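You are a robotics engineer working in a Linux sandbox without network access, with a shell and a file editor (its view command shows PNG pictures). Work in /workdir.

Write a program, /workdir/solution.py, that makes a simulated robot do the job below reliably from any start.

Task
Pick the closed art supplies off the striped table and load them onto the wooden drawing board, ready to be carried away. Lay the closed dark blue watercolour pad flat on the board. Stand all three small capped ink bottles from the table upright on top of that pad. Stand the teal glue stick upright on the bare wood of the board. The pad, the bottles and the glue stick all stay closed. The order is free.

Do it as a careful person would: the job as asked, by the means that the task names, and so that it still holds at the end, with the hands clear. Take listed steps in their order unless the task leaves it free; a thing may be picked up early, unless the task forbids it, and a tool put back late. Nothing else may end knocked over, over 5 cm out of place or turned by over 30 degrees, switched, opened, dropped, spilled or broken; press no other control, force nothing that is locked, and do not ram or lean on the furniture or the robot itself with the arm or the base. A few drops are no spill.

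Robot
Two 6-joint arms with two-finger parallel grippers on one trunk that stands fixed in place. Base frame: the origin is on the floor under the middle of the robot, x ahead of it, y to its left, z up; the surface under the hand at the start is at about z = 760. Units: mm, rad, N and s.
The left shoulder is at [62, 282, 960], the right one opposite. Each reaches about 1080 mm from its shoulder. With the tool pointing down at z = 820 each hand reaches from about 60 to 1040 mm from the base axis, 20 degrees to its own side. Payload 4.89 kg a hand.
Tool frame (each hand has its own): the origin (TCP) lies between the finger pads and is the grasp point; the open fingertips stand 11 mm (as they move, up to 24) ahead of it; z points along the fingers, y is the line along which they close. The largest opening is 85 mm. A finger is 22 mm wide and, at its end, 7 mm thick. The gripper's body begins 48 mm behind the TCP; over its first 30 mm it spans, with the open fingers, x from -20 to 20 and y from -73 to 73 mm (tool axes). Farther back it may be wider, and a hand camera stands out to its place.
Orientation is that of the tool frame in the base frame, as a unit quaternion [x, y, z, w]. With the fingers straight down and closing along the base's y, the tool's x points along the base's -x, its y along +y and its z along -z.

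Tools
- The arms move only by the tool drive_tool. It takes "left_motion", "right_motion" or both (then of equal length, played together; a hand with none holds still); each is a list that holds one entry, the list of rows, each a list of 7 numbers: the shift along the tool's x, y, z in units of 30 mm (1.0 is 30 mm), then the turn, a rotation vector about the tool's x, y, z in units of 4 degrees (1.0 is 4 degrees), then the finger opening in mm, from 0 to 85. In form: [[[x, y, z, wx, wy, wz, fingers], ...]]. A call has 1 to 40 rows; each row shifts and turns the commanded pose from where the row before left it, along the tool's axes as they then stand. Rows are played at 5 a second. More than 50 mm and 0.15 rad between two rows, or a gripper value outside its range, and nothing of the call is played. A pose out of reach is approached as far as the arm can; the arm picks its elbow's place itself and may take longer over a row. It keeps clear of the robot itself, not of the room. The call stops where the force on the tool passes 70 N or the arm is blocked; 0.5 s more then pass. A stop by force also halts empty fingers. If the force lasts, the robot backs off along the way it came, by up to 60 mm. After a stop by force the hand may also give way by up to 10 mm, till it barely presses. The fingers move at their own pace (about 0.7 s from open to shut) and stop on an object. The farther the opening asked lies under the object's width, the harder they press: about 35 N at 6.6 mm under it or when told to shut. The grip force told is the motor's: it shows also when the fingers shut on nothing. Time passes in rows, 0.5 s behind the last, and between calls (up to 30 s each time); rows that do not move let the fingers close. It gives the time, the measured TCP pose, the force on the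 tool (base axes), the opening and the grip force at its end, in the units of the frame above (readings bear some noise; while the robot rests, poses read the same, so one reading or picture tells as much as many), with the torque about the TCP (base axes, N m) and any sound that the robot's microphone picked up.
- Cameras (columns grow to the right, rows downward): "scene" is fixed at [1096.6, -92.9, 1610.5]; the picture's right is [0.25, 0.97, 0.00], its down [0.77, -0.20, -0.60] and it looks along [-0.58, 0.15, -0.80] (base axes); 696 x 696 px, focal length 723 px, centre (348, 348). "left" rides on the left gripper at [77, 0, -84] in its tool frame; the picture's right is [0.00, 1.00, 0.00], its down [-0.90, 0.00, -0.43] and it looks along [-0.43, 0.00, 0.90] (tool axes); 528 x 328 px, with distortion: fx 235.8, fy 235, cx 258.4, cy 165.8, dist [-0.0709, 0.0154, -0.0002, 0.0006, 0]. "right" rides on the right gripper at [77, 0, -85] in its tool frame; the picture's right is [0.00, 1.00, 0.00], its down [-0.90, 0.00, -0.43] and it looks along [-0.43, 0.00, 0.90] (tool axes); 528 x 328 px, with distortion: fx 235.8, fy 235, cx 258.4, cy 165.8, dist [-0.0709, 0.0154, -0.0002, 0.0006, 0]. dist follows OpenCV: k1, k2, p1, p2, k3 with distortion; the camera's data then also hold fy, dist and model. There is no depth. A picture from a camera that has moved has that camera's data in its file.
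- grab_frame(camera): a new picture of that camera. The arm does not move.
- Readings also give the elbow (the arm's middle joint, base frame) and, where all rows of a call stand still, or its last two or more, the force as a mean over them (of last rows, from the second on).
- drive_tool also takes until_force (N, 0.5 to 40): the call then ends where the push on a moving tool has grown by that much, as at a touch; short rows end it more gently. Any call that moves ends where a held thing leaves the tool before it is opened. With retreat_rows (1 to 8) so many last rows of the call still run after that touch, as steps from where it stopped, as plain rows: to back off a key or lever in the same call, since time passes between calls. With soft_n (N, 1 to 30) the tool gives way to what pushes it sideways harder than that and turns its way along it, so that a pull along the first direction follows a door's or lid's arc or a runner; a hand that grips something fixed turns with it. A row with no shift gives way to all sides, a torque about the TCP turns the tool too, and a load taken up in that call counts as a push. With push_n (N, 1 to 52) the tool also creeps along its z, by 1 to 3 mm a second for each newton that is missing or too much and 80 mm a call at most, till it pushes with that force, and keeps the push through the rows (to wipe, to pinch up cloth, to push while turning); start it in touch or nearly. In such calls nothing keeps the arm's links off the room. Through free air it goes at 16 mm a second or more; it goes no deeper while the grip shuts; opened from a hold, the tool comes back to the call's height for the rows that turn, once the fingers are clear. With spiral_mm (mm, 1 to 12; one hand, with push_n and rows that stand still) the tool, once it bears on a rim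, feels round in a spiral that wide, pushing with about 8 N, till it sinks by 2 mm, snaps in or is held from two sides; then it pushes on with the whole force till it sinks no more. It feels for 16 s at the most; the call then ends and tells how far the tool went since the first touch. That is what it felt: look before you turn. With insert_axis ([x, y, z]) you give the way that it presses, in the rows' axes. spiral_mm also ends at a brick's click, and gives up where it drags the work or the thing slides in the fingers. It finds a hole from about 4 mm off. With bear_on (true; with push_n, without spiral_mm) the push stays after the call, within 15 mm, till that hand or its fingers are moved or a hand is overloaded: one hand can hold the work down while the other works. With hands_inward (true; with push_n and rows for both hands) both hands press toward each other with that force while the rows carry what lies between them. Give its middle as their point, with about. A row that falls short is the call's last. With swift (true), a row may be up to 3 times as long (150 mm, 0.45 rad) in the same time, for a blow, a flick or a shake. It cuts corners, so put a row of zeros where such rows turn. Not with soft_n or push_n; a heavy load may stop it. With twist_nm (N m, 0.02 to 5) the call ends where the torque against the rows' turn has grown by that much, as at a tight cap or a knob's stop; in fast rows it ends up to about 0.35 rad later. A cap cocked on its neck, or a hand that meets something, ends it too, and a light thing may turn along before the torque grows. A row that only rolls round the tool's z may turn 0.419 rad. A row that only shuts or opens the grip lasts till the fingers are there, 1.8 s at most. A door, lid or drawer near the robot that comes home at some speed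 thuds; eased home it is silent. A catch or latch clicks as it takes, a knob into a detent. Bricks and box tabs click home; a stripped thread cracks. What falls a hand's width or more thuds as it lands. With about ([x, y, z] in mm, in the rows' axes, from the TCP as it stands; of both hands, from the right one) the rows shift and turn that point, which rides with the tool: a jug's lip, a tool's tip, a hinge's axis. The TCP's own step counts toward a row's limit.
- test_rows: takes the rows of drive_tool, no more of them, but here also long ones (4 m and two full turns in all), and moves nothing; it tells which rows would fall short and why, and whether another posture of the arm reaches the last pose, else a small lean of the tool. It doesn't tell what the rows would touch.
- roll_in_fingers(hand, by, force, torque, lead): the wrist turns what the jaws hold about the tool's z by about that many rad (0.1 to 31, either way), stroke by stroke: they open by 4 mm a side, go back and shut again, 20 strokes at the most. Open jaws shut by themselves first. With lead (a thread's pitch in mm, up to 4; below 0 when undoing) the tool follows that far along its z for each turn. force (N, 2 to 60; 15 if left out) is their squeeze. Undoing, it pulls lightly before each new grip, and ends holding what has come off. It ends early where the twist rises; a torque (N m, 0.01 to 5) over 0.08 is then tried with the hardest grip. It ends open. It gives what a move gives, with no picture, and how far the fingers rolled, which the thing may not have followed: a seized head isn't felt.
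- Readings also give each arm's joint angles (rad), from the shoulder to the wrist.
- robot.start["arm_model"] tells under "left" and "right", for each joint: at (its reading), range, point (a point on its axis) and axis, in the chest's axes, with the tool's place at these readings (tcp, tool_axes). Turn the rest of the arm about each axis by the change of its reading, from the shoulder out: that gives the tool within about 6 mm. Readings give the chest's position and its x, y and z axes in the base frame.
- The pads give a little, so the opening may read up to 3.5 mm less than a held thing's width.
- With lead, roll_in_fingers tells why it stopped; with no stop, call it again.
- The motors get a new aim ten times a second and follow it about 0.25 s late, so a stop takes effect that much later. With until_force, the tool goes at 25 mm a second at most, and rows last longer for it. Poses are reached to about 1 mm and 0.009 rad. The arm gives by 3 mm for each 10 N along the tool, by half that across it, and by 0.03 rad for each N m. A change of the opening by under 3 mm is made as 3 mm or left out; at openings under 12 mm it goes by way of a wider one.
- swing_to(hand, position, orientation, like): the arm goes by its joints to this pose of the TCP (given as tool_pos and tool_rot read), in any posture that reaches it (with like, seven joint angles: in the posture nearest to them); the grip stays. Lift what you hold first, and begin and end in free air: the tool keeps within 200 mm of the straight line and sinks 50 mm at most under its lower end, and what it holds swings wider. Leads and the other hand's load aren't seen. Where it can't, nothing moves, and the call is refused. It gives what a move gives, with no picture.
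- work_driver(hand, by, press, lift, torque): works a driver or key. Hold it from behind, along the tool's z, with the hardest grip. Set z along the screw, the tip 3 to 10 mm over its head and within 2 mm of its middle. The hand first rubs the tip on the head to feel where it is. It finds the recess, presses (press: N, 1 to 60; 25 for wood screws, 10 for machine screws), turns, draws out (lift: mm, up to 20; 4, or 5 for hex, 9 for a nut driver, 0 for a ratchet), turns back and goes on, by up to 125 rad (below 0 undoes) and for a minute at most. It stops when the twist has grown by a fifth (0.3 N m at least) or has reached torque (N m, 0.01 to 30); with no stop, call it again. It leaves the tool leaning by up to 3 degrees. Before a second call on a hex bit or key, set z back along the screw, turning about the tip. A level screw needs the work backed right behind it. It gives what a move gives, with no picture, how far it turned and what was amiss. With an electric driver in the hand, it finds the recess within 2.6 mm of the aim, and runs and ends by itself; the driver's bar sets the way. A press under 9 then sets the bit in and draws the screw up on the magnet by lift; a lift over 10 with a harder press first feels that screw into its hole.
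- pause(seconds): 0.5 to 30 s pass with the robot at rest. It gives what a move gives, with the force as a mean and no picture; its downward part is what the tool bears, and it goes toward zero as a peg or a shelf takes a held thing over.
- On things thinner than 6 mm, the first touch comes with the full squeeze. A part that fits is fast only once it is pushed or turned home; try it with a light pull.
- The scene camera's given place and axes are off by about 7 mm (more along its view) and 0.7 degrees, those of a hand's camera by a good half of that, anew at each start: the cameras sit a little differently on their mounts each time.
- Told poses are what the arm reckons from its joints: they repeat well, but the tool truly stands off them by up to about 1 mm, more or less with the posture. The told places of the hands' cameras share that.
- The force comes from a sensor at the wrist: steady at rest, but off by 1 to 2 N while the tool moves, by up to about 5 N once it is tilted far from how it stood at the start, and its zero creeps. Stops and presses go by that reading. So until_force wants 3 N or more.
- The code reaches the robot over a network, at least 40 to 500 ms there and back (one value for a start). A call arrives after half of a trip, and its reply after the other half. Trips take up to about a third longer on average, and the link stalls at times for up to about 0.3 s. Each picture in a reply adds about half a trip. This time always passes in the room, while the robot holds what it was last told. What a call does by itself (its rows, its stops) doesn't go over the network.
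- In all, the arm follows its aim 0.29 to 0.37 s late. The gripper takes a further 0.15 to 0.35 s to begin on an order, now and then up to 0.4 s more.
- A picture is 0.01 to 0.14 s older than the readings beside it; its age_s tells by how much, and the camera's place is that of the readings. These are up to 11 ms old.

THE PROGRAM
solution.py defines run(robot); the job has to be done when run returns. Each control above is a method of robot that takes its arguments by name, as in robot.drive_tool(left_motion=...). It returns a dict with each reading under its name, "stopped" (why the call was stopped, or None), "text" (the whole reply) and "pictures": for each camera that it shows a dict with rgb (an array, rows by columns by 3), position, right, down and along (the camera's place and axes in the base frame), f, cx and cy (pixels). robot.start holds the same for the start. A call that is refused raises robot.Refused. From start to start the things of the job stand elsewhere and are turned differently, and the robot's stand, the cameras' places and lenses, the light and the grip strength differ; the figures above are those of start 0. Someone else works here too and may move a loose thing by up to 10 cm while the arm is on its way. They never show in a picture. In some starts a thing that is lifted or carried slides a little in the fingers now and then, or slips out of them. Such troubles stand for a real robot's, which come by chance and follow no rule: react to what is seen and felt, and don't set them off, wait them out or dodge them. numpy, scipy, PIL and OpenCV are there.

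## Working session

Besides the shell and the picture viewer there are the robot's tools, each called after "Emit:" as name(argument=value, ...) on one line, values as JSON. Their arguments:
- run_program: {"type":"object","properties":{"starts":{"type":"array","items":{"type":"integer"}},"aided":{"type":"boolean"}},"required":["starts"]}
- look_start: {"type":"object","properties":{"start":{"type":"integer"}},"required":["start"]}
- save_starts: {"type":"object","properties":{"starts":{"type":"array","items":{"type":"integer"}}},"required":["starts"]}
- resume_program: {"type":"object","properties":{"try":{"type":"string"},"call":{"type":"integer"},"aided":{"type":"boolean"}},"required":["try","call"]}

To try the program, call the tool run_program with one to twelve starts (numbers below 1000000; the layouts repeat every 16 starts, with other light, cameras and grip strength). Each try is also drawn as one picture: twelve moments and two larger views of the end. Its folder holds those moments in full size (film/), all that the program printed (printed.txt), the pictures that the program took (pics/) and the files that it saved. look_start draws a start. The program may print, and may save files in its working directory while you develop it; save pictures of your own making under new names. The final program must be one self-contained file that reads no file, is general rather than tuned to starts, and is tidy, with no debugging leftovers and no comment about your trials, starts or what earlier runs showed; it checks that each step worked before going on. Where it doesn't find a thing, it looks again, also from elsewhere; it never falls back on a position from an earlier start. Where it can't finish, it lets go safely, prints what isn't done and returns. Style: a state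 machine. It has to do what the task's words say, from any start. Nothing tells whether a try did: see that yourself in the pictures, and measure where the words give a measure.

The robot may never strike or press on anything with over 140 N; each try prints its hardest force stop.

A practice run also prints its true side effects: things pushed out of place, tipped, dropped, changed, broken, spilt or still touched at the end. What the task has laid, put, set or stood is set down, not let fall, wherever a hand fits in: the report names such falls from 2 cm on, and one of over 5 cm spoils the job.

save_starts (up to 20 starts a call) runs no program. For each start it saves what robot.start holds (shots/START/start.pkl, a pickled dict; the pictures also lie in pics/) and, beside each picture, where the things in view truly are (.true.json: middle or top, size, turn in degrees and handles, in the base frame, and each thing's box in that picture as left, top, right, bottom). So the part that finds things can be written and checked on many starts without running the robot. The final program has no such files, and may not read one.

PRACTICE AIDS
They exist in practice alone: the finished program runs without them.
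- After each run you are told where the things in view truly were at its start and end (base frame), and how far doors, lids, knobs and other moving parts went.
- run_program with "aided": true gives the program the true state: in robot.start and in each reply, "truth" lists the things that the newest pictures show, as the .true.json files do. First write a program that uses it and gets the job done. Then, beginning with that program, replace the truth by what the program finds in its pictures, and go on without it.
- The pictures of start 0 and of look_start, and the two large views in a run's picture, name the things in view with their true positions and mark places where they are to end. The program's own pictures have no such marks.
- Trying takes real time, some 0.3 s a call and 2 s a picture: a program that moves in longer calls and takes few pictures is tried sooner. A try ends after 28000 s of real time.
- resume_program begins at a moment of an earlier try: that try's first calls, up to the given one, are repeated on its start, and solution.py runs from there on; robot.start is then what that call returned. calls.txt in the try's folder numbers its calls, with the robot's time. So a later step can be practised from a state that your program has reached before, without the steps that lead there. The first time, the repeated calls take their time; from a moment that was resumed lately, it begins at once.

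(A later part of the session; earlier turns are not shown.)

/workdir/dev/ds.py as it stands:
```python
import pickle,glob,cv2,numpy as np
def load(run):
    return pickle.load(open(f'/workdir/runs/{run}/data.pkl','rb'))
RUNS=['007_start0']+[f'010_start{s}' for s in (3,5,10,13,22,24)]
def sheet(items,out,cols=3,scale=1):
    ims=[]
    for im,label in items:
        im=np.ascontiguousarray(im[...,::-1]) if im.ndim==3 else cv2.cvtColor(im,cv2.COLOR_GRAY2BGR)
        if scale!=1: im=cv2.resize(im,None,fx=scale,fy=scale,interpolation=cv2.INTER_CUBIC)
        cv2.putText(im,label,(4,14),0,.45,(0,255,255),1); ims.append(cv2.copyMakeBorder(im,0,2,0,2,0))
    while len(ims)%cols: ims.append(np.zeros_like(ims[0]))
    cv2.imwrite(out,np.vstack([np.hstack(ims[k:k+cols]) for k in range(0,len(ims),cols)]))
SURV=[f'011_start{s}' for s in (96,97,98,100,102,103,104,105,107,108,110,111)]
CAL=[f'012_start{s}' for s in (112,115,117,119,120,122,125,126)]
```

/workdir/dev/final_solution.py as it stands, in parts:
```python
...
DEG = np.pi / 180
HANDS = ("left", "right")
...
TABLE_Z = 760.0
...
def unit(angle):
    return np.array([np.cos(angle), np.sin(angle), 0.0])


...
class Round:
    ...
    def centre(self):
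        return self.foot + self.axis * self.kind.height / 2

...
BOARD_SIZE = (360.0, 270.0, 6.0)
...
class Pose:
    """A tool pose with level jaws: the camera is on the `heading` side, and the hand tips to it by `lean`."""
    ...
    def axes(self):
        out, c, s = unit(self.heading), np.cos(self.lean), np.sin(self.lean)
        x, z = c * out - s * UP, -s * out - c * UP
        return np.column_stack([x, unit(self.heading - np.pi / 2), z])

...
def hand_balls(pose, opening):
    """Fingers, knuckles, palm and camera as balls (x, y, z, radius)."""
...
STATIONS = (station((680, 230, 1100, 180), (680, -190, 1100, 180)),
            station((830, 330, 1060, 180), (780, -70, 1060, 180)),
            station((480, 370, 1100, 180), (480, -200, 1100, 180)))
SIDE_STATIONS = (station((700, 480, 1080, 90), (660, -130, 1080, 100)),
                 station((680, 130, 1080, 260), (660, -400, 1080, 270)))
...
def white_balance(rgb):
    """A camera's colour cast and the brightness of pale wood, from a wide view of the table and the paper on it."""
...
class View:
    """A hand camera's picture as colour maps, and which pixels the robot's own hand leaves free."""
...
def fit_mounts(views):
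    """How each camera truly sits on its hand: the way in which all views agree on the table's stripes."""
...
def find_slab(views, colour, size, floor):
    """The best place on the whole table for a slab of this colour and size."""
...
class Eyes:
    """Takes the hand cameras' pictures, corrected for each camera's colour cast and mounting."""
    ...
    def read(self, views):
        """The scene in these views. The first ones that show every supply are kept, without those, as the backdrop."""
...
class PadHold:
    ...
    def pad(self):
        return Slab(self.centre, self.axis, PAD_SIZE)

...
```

```bash
cd /workdir/dev; cat > w6.py <<'E'
exec(open('w0.py').read())
import json,os,sys
def pics(run):
    out=[]
    for f in sorted(os.listdir(f'/workdir/runs/{run}/pics')):
        if f.endswith('.json') and 'true' not in f and 'scene' not in f and not f.startswith('000'):
            p=json.load(open(f'/workdir/runs/{run}/pics/{f}')); p['rgb']=cv2.imread(f'/workdir/runs/{run}/pics/{f[:-5]}.png')[...,::-1].copy()
            y=np.array(p['right']); h=np.arctan2(y[1],y[0])+np.pi/2
            al=np.array(p['along']); lean=np.arctan2(-al@unit(h),-al[2])-np.arctan2(.43,.9)
            P=Pose(np.zeros(3),h,lean); P.pos=np.array(p['position'])-P.axes@[77,0,-84.5]
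            out.append((int(f[:3]),f[4:-5],p,P))
    return out
def surveys(ps):
    S=[];
    for n,h,p,P in ps:
        st=[k for k,s in enumerate(STATIONS+SIDE_STATIONS) if np.linalg.norm(s[h].pos-P.pos)<12]
        if st:
            if st[0]==0 and h=='left': S.append([])
            S[-1].append((n,h,p,P))
    return S
def setup(run):
    ps=pics(run); S=surveys(ps); bal={h:white_balance(p['rgb']) for n,h,p,P in S[0][:2]}
    mk=lambda x,m,w=85:View(x[1],x[2],bal[x[1]],m[x[1]],hand_balls(x[3],w))
    m=fit_mounts([mk(x,dict.fromkeys(HANDS,np.zeros(6))) for x in S[0]])
    return ps,S,(lambda x,w=85:mk(x,m,w))
if __name__=='__main__':
  for run in sys.argv[1:]:
    ps,S,V=setup(run); E=Eyes(None,None); print(run)
    for s in S:
        vs=[V(x) for x in s]; b,bf=find_slab(vs,'board',BOARD_SIZE,TABLE_Z); sc=E.read(vs)
        print(s[0][0],len(s),'board',b.centre[:2].round(),round(b.yaw/DEG),'%.2f'%bf,'pad',sc.pad and (sc.pad.centre.round(),round(sc.pad.yaw/DEG)),*[f"{t.kind.name[0]}{t.centre.round().astype(int).tolist()}{'' if t.upright else 'L'}" for t in sc.supplies])
E
python w6.py 025_start420002 025_start490009 025_start480008
```

```text
025_start420002
2 10 board [582. 290.] 0 0.92 pad (array([548., -50., 760.]), 103) i[700, 51, 792] i[679, -250, 792] i[569, -209, 792] g[853, 463, 808]
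42 6 board [582. 290.] 0 0.77 pad (array([582., 287., 766.]), 90) i[700, 51, 792] i[570, -209, 792] i[680, -249, 792] g[854, 464, 808]
69 6 board [582. 290.] 0 0.77 pad (array([582., 287., 766.]), 90) i[571, -209, 792] i[680, -250, 792] i[558, 340, 810] g[854, 464, 808]
91 6 board [582. 290.] 0 0.77 pad (array([582., 287., 766.]), 90) i[571, -208, 792] i[558, 341, 810] i[679, -250, 792] g[854, 464, 808]
116 6 board [582. 289.] 0 0.77 pad (array([582., 287., 766.]), 90) i[613, 287, 810] i[558, 340, 810] i[679, -250, 792] g[853, 463, 808]
142 6 board [582. 294.] 0 0.79 pad (array([580., 335., 766.]), 84) i[608, 328, 810] i[665, -249, 792] i[559, 381, 810] g[854, 464, 808]
165 6 board [582. 294.] 0 0.79 pad (array([580., 335., 766.]), 84) i[665, -249, 792] i[713, 513, 792] i[559, 381, 810] g[853, 463, 808]
188 6 board [586. 228.] 1 0.78 pad (array([584., 266., 766.]), 86) i[665, -249, 792] i[713, 513, 792] i[560, 380, 792] g[854, 464, 808]
210 6 board [586. 226.] 1 0.78 pad (array([582., 266., 766.]), 84) i[665, -249, 792] i[550, 482, 792] i[713, 513, 792] g[854, 464, 808]
237 6 board [586. 226.] 1 0.77 pad (array([587., 225., 766.]), 92) i[665, -249, 792] i[550, 482, 792] i[713, 513, 792] g[854, 464, 808]
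260 6 board [587. 226.] 1 0.77 pad (array([586., 226., 766.]), 92) i[613, 175, 810] i[665, -249, 792] i[713, 513, 792] g[854, 464, 808]
282 6 board [586. 226.] 1 0.77 pad (array([586., 225., 766.]), 92) i[612, 175, 810] i[559, 227, 810] i[665, -249, 792] g[853, 463, 808]
303 6 board [586. 226.] 1 0.77 pad (array([587., 225., 766.]), 91) i[612, 175, 810] i[559, 227, 810] i[696, -154, 792] g[853, 463, 808]
325 6 board [586. 226.] 1 0.77 pad (array([587., 225., 766.]), 91) i[614, 279, 810] i[613, 175, 810] i[559, 227, 810] g[854, 464, 808]
347 6 board [586. 226.] 1 0.75 pad (array([587., 225., 766.]), 92) i[615, 279, 810] i[613, 175, 810] i[559, 227, 810] g[724, 327, 814]
025_start490009
2 10 board [576. 183.] 2 0.92 pad (array([486., -63., 760.]), -1) i[650, 0, 792] i[629, -300, 792] i[519, -260, 792] g[829, 244, 808]
32 6 board [576. 184.] 2 0.95 pad (array([487., -63., 760.]), 0) i[650, 1, 792] i[629, -301, 792] i[518, -261, 792] g[828, 245, 808]
63 6 board [576. 184.] 2 0.79 pad (array([576., 182., 766.]), 93) i[650, 1, 792] i[629, -301, 792] i[521, -260, 792] g[829, 244, 808]
90 6 board [576. 184.] 2 0.88 pad (array([520., 332., 760.]), 95) i[644, -2, 792] i[628, -301, 792] i[518, -261, 792] g[828, 244, 808]
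119 6 board [576. 184.] 2 0.79 pad (array([576., 181., 766.]), 92) i[644, -2, 792] i[629, -301, 792] i[518, -261, 792] g[829, 244, 808]
143 6 board [576. 184.] 2 0.79 pad (array([576., 180., 766.]), 92) i[549, 232, 810] i[629, -301, 792] i[522, -259, 792] g[829, 244, 808]
167 6 board [576. 184.] 2 0.78 pad (array([576., 181., 766.]), 92) i[600, 182, 810] i[549, 232, 810] i[629, -300, 792] g[829, 244, 808]
190 6 board [577. 184.] 2 0.78 pad (array([576., 180., 766.]), 92) i[600, 182, 810] i[549, 232, 810] i[553, 129, 810] g[829, 244, 808]
213 6 board [576. 184.] 2 0.76 pad (array([576., 181., 766.]), 92) i[600, 182, 810] i[549, 232, 810] i[553, 129, 810] g[714, 253, 814]
025_start480008
2 10 board [621. 275.] 3 0.95 pad (array([ 534., -126.,  760.]), 27) i[699, 0, 792] i[680, -301, 792] i[570, -260, 792] g[767, -18, 808]
33 6 board [621. 276.] 3 0.96 pad (array([557., -46., 760.]), 27) i[700, 0, 792] i[572, -260, 792] i[680, -301, 792] g[767, -18, 808]
58 6 board [621. 276.] 3 0.96 pad (array([557., -46., 760.]), 27) i[571, -260, 792] i[681, -301, 792] i[861, 170, 792] g[767, -18, 808]
88 6 board [620. 276.] 3 0.81 pad (array([621., 274., 766.]), 93) i[572, -260, 792] i[681, -301, 792] i[861, 170, 792] g[767, -18, 808]
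113 6 board [620. 275.] 3 0.80 pad (array([621., 274., 766.]), 93) i[591, 325, 810] i[571, -260, 792] i[680, -300, 792] g[767, -18, 808]
137 6 board [620. 275.] 3 0.80 pad (array([621., 274., 766.]), 93) i[647, 277, 810] i[591, 325, 810] i[680, -301, 792] g[767, -18, 808]
161 6 board [620. 275.] 3 0.80 pad (array([621., 274., 766.]), 93) i[647, 277, 810] i[594, 221, 810] i[591, 325, 810] g[767, -18, 808]
185 6 board [620. 275.] 3 0.78 pad (array([621., 274., 766.]), 93) i[647, 277, 810] i[591, 325, 810] i[594, 222, 810] g[765, 189, 814]
```

```bash
cd /workdir; ls; ls dev; wc -l dev/p_*.py; cat dev/build.sh
```

```text
__pycache__
dev
pics
runs
shots
solution.py
start0
tools_sum.py
build.sh
d0.py
d1.py
ds.py
e1.py
e2.py
e3.py
e4.py
e5.py
final_solution.py
handgrid.py
lib0.py
mont.py
old_plan.py
p_dbg.py
p_geom.py
p_inj.py
p_inj2.py
p_inj3.py
p_job.py
p_plan.py
p_see.py
s1.py
s2.py
s3.py
t_plan.py
t_plan2.py
v0.py
v1.py
v2.py
v3.py
v4.py
v5.py
v6.py
w0.py
w1.py
w2.py
w3.py
w4.py
w5.py
w6.py
   74 dev/p_dbg.py
  374 dev/p_geom.py
   32 dev/p_inj.py
   19 dev/p_inj2.py
   11 dev/p_inj3.py
  206 dev/p_job.py
  288 dev/p_plan.py
  352 dev/p_see.py
 1356 total
#!/bin/bash
cd /workdir/dev; cat p_geom.py p_see.py p_plan.py p_job.py "$@" > ../solution.py; python -m py_compile ../solution.py && wc -l ../solution.py
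```

```bash
cd /workdir; cat dev/p_geom.py
```

```text
"""Loads a watercolour pad, three ink bottles and a glue stick onto a drawing board.

The hand cameras survey the table, one move is planned and made, and the table is surveyed again.
The pad is wider than the jaws, so both hands press it between them; the other things are gripped by one hand.
Lengths are in mm, angles in rad, forces in N, all in the robot's base frame.
"""
from collections import Counter
from dataclasses import dataclass, field, replace
from enum import Enum, auto
from itertools import islice, product

import cv2
import numpy as np
from scipy.optimize import least_squares
from scipy.spatial.transform import Rotation

UP = np.array([0.0, 0.0, 1.0])
DEG = np.pi / 180
HANDS = ("left", "right")
SIDE = {"left": 1, "right": -1}
OTHER = {"left": "right", "right": "left"}
TABLE_Z = 760.0
WIDE_OPEN = 85.0


def unit(angle):
    return np.array([np.cos(angle), np.sin(angle), 0.0])


def flat(point, z=0.0):
    return np.array([point[0], point[1], z], float)


def apart(a, b):
    return float(np.hypot(a[0] - b[0], a[1] - b[1]))


def wrap(angle, period=2 * np.pi):
    return (angle + period / 2) % period - period / 2


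RIM = np.array([unit(k * np.pi / 10)[:2] for k in range(20)])


def circle(centre, axis, radius):
    side = np.array([axis[2], 0.0, -axis[0]]) if abs(axis[1]) < 0.8 else np.array([0.0, axis[2], -axis[1]])
    side /= np.linalg.norm(side)
    return centre + radius * RIM @ np.array([side, np.cross(axis, side)])


# ---------------------------------------------------------------- things

@dataclass(eq=False)
class Slab:
    """A flat box; `centre` is the middle of its underside, `yaw` the way of its length."""
    centre: np.ndarray
    yaw: float
    size: tuple

    @property
    def top(self):
        return self.centre[2] + self.size[2]

    def point(self, along, across):
        return flat(self.centre, self.top) + along * unit(self.yaw) + across * unit(self.yaw + np.pi / 2)

    def corners(self):
        return np.array([self.point(a * self.size[0] / 2, b * self.size[1] / 2)
                         for a, b in ((1, 1), (-1, 1), (-1, -1), (1, -1))])

    def inset(self, points):
        """How far points lie inside the outline, seen from above; negative outside."""
        d = np.asarray(points) - self.centre
        return np.minimum(self.size[0] / 2 - np.abs(d @ unit(self.yaw)),
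                          self.size[1] / 2 - np.abs(d @ unit(self.yaw + np.pi / 2)))

    def distance(self, points):
        return np.maximum(-self.inset(points), points[..., 2] - self.top)


@dataclass(frozen=True)
class Kind:
    """A turned shape as a stack of (bottom, top, radius, colour) parts, and the height at which it is gripped."""
    name: str
    parts: tuple
    grip_height: float = 0.0

    @property
    def radius(self):
        return max(part[2] for part in self.parts)

    @property
    def height(self):
        return self.parts[-1][1]


@dataclass(eq=False)
class Round:
    """A bottle, stick or jar; `axis` runs from the middle of its foot to its cap."""
    kind: Kind
    foot: np.ndarray
    axis: np.ndarray = field(default_factory=UP.copy)

    @property
    def upright(self):
        return self.axis[2] > 0.95

    @property
    def centre(self):
        return self.foot + self.axis * self.kind.height / 2

    @property
    def yaw(self):
        return np.arctan2(self.axis[1], self.axis[0])

    @property
    def floor(self):
        return self.foot[2] - self.kind.radius * (not self.upright)

    def balls(self):
        """The thing as balls (x, y, z, radius) along its axis."""
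        heights = np.linspace(0.5 * self.kind.radius, self.kind.height - 0.7 * self.kind.radius, 5)
        return np.column_stack([self.foot + heights[:, None] * self.axis, np.full(5, self.kind.radius)])

    def rims(self, grow=0.0):
        """Points on the two rims of each part."""
        return np.array([np.vstack([circle(self.foot + self.axis * height, self.axis, radius + grow)
                                    for height in (bottom - grow, top + grow)])
                         for bottom, top, radius, _ in self.kind.parts])

    def distance(self, points):
        d = points - self.centre
        along = d @ self.axis
        radial = np.linalg.norm(d - along[..., None] * self.axis, axis=-1)
        nearest = np.inf
        for bottom, top, radius, _ in self.kind.parts:
            out, over = radial - radius, np.abs(along + (self.kind.height - top - bottom) / 2) - (top - bottom) / 2
            nearest = np.minimum(nearest, np.hypot(np.maximum(out, 0), np.maximum(over, 0))
                                 + np.minimum(np.maximum(out, over), 0))
        return nearest


PAD_SIZE = (180.0, 132.0, 12.5)
BOARD_SIZE = (360.0, 270.0, 6.0)
BOTTLE = Kind("ink bottle", ((0, 42, 21, "object"), (42, 63, 14, "black")), 30)
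GLUE = Kind("glue stick", ((0, 59, 12.3, "white"), (59, 97, 12.3, "teal")), 64)
JAR = Kind("rinsing jar", ((0, 122, 58, "green"),))
WANTED = {BOTTLE: 3, GLUE: 1}
EDGE_MARGIN = 27.0


@dataclass
class Scene:
    board: Slab = None
    pad: Slab = None
    supplies: list = field(default_factory=list)
    jars: list = field(default_factory=list)
    bare_table: list = field(default_factory=list)

    def slabs(self):
        return [slab for slab in (self.pad, self.board) if slab]

    def floor_at(self, point):
        return max([slab.top for slab in self.slabs() if slab.inset(point) > 0], default=TABLE_Z)

    def obstacles(self, but=None):
        return [thing for thing in self.supplies + self.jars if thing is not but]

    def pad_is_laid(self):
        return bool(self.pad and self.board) and self.board.inset(self.pad.corners()).min() > 6

    def is_placed(self, thing):
        if not (thing.upright and self.pad and self.board):
            return False
        if thing.kind is BOTTLE:
            return self.pad.inset(thing.foot) > EDGE_MARGIN
        return self.board.inset(thing.foot) > EDGE_MARGIN and self.pad.inset(thing.foot) < -EDGE_MARGIN

    def all_found(self):
        return len(self.slabs()) == 2 and len(self.supplies) == sum(WANTED.values())

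    def undone(self):
        left = Counter(WANTED) - Counter(thing.kind for thing in self.supplies if self.is_placed(thing))
        return (["the pad is not on the board"] * (not self.pad_is_laid())
                + [f"{count} x {kind.name} not standing in place" for kind, count in left.items()])


# ---------------------------------------------------------------- the arms' geometry

@dataclass
class Pose:
    """A tool pose with level jaws: the camera is on the `heading` side, and the hand tips to it by `lean`."""
    pos: np.ndarray
    heading: float = np.pi
    lean: float = 0.0

    @property
    def axes(self):
        out, c, s = unit(self.heading), np.cos(self.lean), np.sin(self.lean)
        x, z = c * out - s * UP, -s * out - c * UP
        return np.column_stack([x, unit(self.heading - np.pi / 2), z])

    def shifted(self, by):
        return replace(self, pos=self.pos + by)

    def at_height(self, z):
        return replace(self, pos=flat(self.pos, z))

    def toward(self, other, share):
        return Pose(self.pos + share * (other.pos - self.pos), self.heading + share * (other.heading - self.heading),
                    self.lean + share * (other.lean - self.lean))


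UPPER_ARM, FOREARM, WRIST_OFFSET, WRIST_LINK, TOOL_LENGTH = 425.0, 392.0, 134.0, 100.0, 242.0


def shoulder(hand):
    return np.array([60.0, 420.0 * SIDE[hand], 960.0])


def bearing(hand, point):
    """The way in which the arm's plane points when its wrist is over this point."""
    d = point - shoulder(hand)
    return np.arctan2(d[1], d[0]) + SIDE[hand] * np.arcsin(min(1.0, WRIST_OFFSET / np.hypot(d[0], d[1])))


def arm_balls(hand, pose):
    """The arm's links as balls (x, y, z, radius), or None where the pose is out of reach."""
    base, z = shoulder(hand), pose.axes[:, 2]
    wrist = pose.pos - TOOL_LENGTH * z
    plane = bearing(hand, wrist)
    ahead, left = unit(plane), unit(plane + np.pi / 2)
    link = np.cross(z, left)
    link /= np.linalg.norm(link)
    knuckle = wrist - WRIST_LINK * link
    out, rise = (knuckle - base) @ ahead, knuckle[2] - base[2]
    span = np.hypot(out, rise)
    if not 170 < span < UPPER_ARM + FOREARM - 12 or out < 60 or not 14 * DEG < pose.heading - plane < 346 * DEG:
        return None
    lift = np.arctan2(rise, out) + np.arccos((UPPER_ARM ** 2 + span ** 2 - FOREARM ** 2) / (2 * UPPER_ARM * span))
    elbow = base + UPPER_ARM * (np.cos(lift) * ahead + np.sin(lift) * UP)
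    inward = -SIDE[hand] * left * WRIST_OFFSET
    links = ((base + inward, elbow + inward, 60, 7), (elbow, knuckle - inward, 48, 8),
             (knuckle - 1.15 * inward, knuckle, 48, 4), (knuckle - 20 * link, wrist, 46, 3),
             (wrist - 20 * z, wrist + 130 * z, 42, 5))
    return np.vstack([np.column_stack([np.linspace(a, b, n), np.full(n, r)]) for a, b, r, n in links])


def tip_reach(opening):
    """How far the fingertips stand ahead of the TCP."""
    return 11 + 13 * (1 - (opening / WIDE_OPEN) ** 2.5)


def hand_balls(pose, opening):
    """Fingers, knuckles, palm and camera as balls (x, y, z, radius)."""
    half, tip = opening / 2, tip_reach(opening)
    balls = [(x, s * (half + 4), z, 4) for s in (-1, 1) for x in (-7, 0, 7) for z in (tip - 4, tip - 12, tip - 22)]
    balls += [(x, s * (half + 9), tip - 34, 9) for s in (-1, 1) for x in (-5, 5)]
    balls += [(x, s * (half + 15), tip - 48, 12) for s in (-1, 1) for x in (-7, 7)]
    balls += [(x, s * y, z, 12) for s in (-1, 1) for x in (-8, 8) for y, z in ((61, -60), (61, -80), (40, -62))]
    balls += [(0, y, -68, 20) for y in (-20, 0, 20)]
    balls += [(83, y, -95, 20) for y in (-5, 5)] + [(55, 0, -110, 10), (-40, 0, -88, 22)]
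    balls = np.array(balls, float)
    return np.column_stack([pose.pos + balls[:, :3] @ pose.axes.T, balls[:, 3]])


def clearance(balls, things):
    return min([float(np.min(t.distance(balls[:, :3]) - balls[:, 3])) for t in things], default=np.inf)


def gap_between(a, b):
    return float(np.min(np.linalg.norm(a[:, None, :3] - b[None, :, :3], axis=-1) - a[:, None, 3] - b[None, :, 3]))


def pose_clearance(hand, pose, opening, things):
    """The room that hand and arm leave around the things; minus infinity where the pose can't be taken."""
    arm = arm_balls(hand, pose)
    if arm is None or np.min(arm[:, 2] - arm[:, 3]) < TABLE_Z + 45:
        return -np.inf
    return clearance(np.vstack([arm, hand_balls(pose, opening)]), things)


def steps_between(a, b, step, turn=0.13):
    count = max(np.linalg.norm(b.pos - a.pos) / step, (abs(b.heading - a.heading) + abs(b.lean - a.lean)) / turn)
    return max(1, int(np.ceil(count)))


def polyline(poses, step, turn=0.13):
    """Poses at most one step apart that lead through the given ones, the first left out."""
    path = []
    for a, b in zip(poses, poses[1:]):
        count = steps_between(a, b, step, turn)
        path += [a.toward(b, (i + 1) / count) for i in range(count)]
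    return path


# ---------------------------------------------------------------- moving

class Arms:
    """Plays paths of poses as drive_tool rows, and keeps the newest readings and the commanded frames."""

    def __init__(self, robot):
        self.robot = robot
        self.reading = robot.start
        self.opening = dict.fromkeys(HANDS, WIDE_OPEN)
        self.aim = {hand: self.frame(hand) for hand in HANDS}

    def frame(self, hand):
        return (np.array(self.reading[hand + "_tool_pos"], float),
                Rotation.from_quat(self.reading[hand + "_tool_rot"]).as_matrix())

    def pose(self, hand):
        pos, axes = self.frame(hand)[0], self.aim[hand][1]
        plane = bearing(hand, pos - TOOL_LENGTH * axes[:, 2])
        heading = plane + (np.arctan2(axes[1, 1], axes[0, 1]) + np.pi / 2 - plane) % (2 * np.pi)
        return Pose(pos, heading, float(np.arctan2(-axes[:, 2] @ unit(heading), -axes[2, 2])))

    def width(self, hand):
        return self.reading[hand + "_grip_width"]

    def force(self, hand):
        return np.array(self.reading[hand + "_force"], float)

    def rows(self, hand, path):
        pos, axes = self.aim[hand]
        rows = []
        for pose in path:
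            shift = axes.T @ (pose.pos - pos) / 30
            turn = Rotation.from_matrix(axes.T @ pose.axes).as_rotvec() / (4 * DEG)
            rows.append([*map(float, shift), *map(float, turn), float(self.opening[hand])])
            pos, axes = pose.pos, pose.axes
        self.aim[hand] = pos, axes
        return rows

    def settle_aim(self, hand):
        """With no load on the hand, the commanded pose is the measured one."""
        pos, axes = self.frame(hand)
        astray = Rotation.from_matrix(axes.T @ self.aim[hand][1]).magnitude() > 0.02
        self.aim[hand] = pos, axes if astray else self.aim[hand][1]

    def drive(self, **arguments):
        try:
            self.reading = self.robot.drive_tool(**arguments)
        except self.robot.Refused as refusal:
            return f"refused: {refusal}"
        return self.reading["stopped"]

    def play(self, paths, pressing=False, **options):
        """Plays the hands' paths together. Returns why the move was stopped, or None."""
        count = max(map(len, paths.values()))
        paths = {hand: path + path[-1:] * (count - len(path)) for hand, path in paths.items()}
        stopped = None
        for first in range(0, count, 40):
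            motions = {hand + "_motion": [self.rows(hand, path[first:first + 40])] for hand, path in paths.items()}
            stopped = self.drive(**motions, **options)
            if stopped or not pressing:
                for hand in paths:
                    self.settle_aim(hand)
            if stopped:
                break
        return stopped

    def move(self, hand, *poses, step=40, **options):
        return self.play({hand: polyline([self.pose(hand), *poses], step)}, **options)

    def move_both(self, poses, step=40, **options):
        starts = {hand: replace(self.pose(hand), pos=self.aim[hand][0]) for hand in HANDS}
        count = max(steps_between(starts[hand], poses[hand], step) for hand in HANDS)
        return self.play({hand: [starts[hand].toward(poses[hand], (i + 1) / count) for i in range(count)]
                          for hand in HANDS}, **options)

    def set_jaws(self, hand, opening):
        self.opening[hand] = opening
        self.drive(**{hand + "_motion": [[[0.0] * 6 + [float(opening)]] * 2]})
```

```bash
cd /workdir; cat dev/p_job.py
```

```text
# ---------------------------------------------------------------- the job

PARKED = {hand: Pose(np.array([450.0, 600.0 * SIDE[hand], 1100.0])) for hand in HANDS}
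PAD_BITE = -6.0
MOST_MOVES, MOST_LOOKS = 24, 3


def spread(poses):
    """Both hands' poses higher up and farther apart, where the hands can turn without meeting."""
    return {hand: pose.shifted(np.array([0.0, 130.0 * SIDE[hand], 40.0])) for hand, pose in poses.items()}


class State(Enum):
    CALIBRATE = auto()
    SURVEY = auto()
    DECIDE = auto()
    REACH_PAD = auto()
    GRIP_PAD = auto()
    CARRY_PAD = auto()
    LAY_PAD = auto()
    LEAVE_PAD = auto()
    REACH = auto()
    GRIP = auto()
    CARRY = auto()
    PUT_BACK = auto()
    SET_DOWN = auto()
    LEAVE = auto()
    DONE = auto()
    GIVEN_UP = auto()


class Job:
    """The state machine. Each state is the method of its name, and returns the next state.

    Every move, whether it worked or not, ends in a new survey, and only a survey decides what is done.
    """

    def __init__(self, robot):
        self.arms = Arms(robot)
        self.eyes = Eyes(robot, self.arms)
        self.scene = Scene()
        self.plan = None
        self.misses = []
        self.moves = self.idle_looks = 0

    def step(self, state):
        return getattr(self, state.name.lower())()

    def calibrate(self):
        views = self.eyes.look_from(STATIONS + SIDE_STATIONS)
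        self.eyes.calibrate(views)
        self.scene = self.eyes.read(views)
        return State.DECIDE

    def survey(self):
        self.arms.opening = dict.fromkeys(HANDS, WIDE_OPEN)
        views = self.eyes.look_from(STATIONS)
        self.scene = self.eyes.read(views)
        if self.idle_looks or not self.scene.all_found():
            self.scene = self.eyes.read(views + self.eyes.look_from(SIDE_STATIONS))
        return State.DECIDE

    def decide(self):
        if not self.scene.undone():
            return State.DONE
        if self.moves >= MOST_MOVES or self.idle_looks >= MOST_LOOKS:
            return State.GIVEN_UP
        self.plan = next(filter(None, next_moves(self.scene, self.misses)), None)
        if not self.plan:
            self.idle_looks += 1
            return State.SURVEY
        self.moves, self.idle_looks = self.moves + 1, 0
        return State.REACH_PAD if isinstance(self.plan, PadMove) else State.REACH

    # -- the pad, pressed between both hands

    def pad_is_in_place(self):
        pad = self.scene.pad
        seen, fit = fit_slab([self.eyes.look(hand, without=self.scene.supplies) for hand in HANDS], "blue", pad)
        return fit > 0.7 and apart(seen.centre, pad.centre) < 18 and abs(seen.yaw - pad.yaw) < 6 * DEG

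    def pad_is_held(self):
        line = self.arms.pose("left").pos - self.arms.pose("right").pos
        push = (self.arms.force("left") - self.arms.force("right")) @ line / np.linalg.norm(line) / 2
        return 7 < push < 45

    def reach_pad(self):
        arms, gap = self.arms, self.plan.gap
        arms.opening = dict.fromkeys(HANDS, self.plan.start.jaws)
        high = self.plan.start.hands(gap + 20, 190)
        if any(arms.move_both(poses) for poses in (spread(high), high, self.plan.start.hands(gap, 100))):
            return State.LEAVE_PAD
        if not self.pad_is_in_place() or arms.move_both(self.plan.start.hands(gap), step=5, until_force=5):
            return State.LEAVE_PAD
        return State.GRIP_PAD if self.pad_is_in_place() else State.LEAVE_PAD

    def grip_pad(self):
        stopped = self.arms.move_both(self.plan.start.hands(PAD_BITE), step=2.5, pressing=True, until_force=40)
        return State.LEAVE_PAD if stopped or not self.pad_is_held() else State.CARRY_PAD

    def carry_pad(self):
        way = [hold.hands(PAD_BITE) for hold in self.plan.way]
        if self.arms.move_both(way[0], step=6, pressing=True) or not self.pad_is_held():
            return State.LEAVE_PAD
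        stopped = self.arms.play({hand: [poses[hand] for poses in way] for hand in HANDS}, pressing=True)
        return State.LEAVE_PAD if stopped or not self.pad_is_held() else State.LAY_PAD

    def lay_pad(self):
        if not self.arms.move_both(self.plan.end.hands(PAD_BITE, 6), step=6, pressing=True):
            self.arms.move_both(self.plan.end.hands(PAD_BITE, -1), step=2, pressing=True)
        return State.LEAVE_PAD

    def leave_pad(self):
        arms = self.arms
        poses = {hand: arms.pose(hand) for hand in HANDS}
        slack = max(0, PAD_SIZE[0] + 25 + 2 * self.plan.gap - apart(*(pose.pos for pose in poses.values()))) / 2
        poses = {hand: pose.shifted(slack * unit(pose.heading)) for hand, pose in poses.items()}
        high = {hand: pose.at_height(TRAVEL_Z) for hand, pose in poses.items()}
        for goal, step in ((poses, 3), (high, 25), (spread(high), 40)):
            if arms.move_both(goal, step=step):
                arms.move_both(goal, step=step)
        return State.SURVEY

    # -- a bottle or the glue stick, in one hand

    def thing_is_in_place(self):
        thing = self.plan.thing
        view = self.eyes.look(self.plan.hand, without=self.scene.obstacles(but=thing))
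        seen, fit = fit_round([view], thing, thing.floor)
        return fit > CLOSE_FIT and apart(seen.centre, thing.centre) < (8 if thing.upright else 12)

    def goal_is_in_place(self):
        """Whether the pad or the board that the thing is to stand on is still under it."""
        plan = self.plan
        spot = plan.held(plan.release).foot
        held = plan.held(self.arms.pose(plan.hand))
        for slab, colour in ((self.scene.pad, "blue"), (self.scene.board, "board")):
            if slab.inset(spot) > 0:
                view = self.eyes.look(plan.hand, without=self.scene.obstacles(but=plan.thing) + [held])
                seen, fit = fit_slab([view], colour, slab)
                return fit > 0.6 and seen.inset(spot) > held.kind.radius + 4
        return True

    def is_held(self):
        return abs(self.arms.width(self.plan.hand) - 2 * self.plan.thing.kind.radius) < 5

    def miss(self):
        """Notes the grip as one not to try again."""
        self.misses.append(self.plan.grip)
        return State.LEAVE

    def reach(self):
        arms, hand, idle = self.arms, self.plan.hand, OTHER[self.plan.hand]
        arms.opening[hand] = jaws_for(self.plan.thing.kind)
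        hover = approach(self.plan.grip)
        if arms.play({hand: polyline([arms.pose(hand), hover.at_height(TRAVEL_Z), hover], 35),
                      idle: polyline([arms.pose(idle), PARKED[idle]], 45)}) or not self.thing_is_in_place():
            return self.miss()
        arms.move(hand, self.plan.grip, step=5, until_force=5)
        if np.linalg.norm(arms.pose(hand).pos - self.plan.grip.pos) > 7:
            return self.miss()
        return self.miss() if self.plan.thing.upright and not self.thing_is_in_place() else State.GRIP

    def grip(self):
        self.arms.set_jaws(self.plan.hand, 2 * self.plan.thing.kind.radius - 7)
        return State.CARRY if self.is_held() else self.miss()

    def carry(self):
        hand, way = self.plan.hand, self.plan.way
        stopped = self.arms.move(hand, way[0], step=12) or self.arms.move(hand, *way[1:], step=25)
        if not self.is_held():
            return State.LEAVE
        return State.PUT_BACK if stopped or not self.goal_is_in_place() else State.SET_DOWN

    def put_back(self):
        plan, here = self.plan, self.arms.pose(self.plan.hand)
        passed = plan.way[:1 + (apart(here.pos, plan.way[0].pos) > apart(plan.way[1].pos, plan.way[0].pos))]
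        self.arms.move(plan.hand, *passed[::-1], step=25)
        plan.release = plan.grip
        return State.SET_DOWN if self.is_held() else State.LEAVE

    def set_down(self):
        """Lowers the thing until it is felt to rest. Where nothing bears it, it is taken back."""
        plan, above = self.plan, self.arms.pose(self.plan.hand)
        rests = self.arms.move(plan.hand, above.at_height(plan.release.pos[2] - 15), step=2.5, until_force=4)
        if rests or plan.release is plan.grip:
            return State.LEAVE
        self.arms.move(plan.hand, above, step=12)
        return State.PUT_BACK

    def leave(self):
        arms, hand = self.arms, self.plan.hand
        arms.set_jaws(hand, max(arms.opening[hand], jaws_for(self.plan.thing.kind) - 8))
        clear = approach(arms.pose(hand))
        arms.move(hand, clear, step=15)
        arms.move(hand, clear.at_height(max(TRAVEL_Z, clear.pos[2])))
        return State.SURVEY


def run(robot):
    job, state = Job(robot), State.CALIBRATE
    while state not in (State.DONE, State.GIVEN_UP):
        state = job.step(state)
    print("Done." if state is State.DONE else "Not done: " + "; ".join(job.scene.undone()))
```

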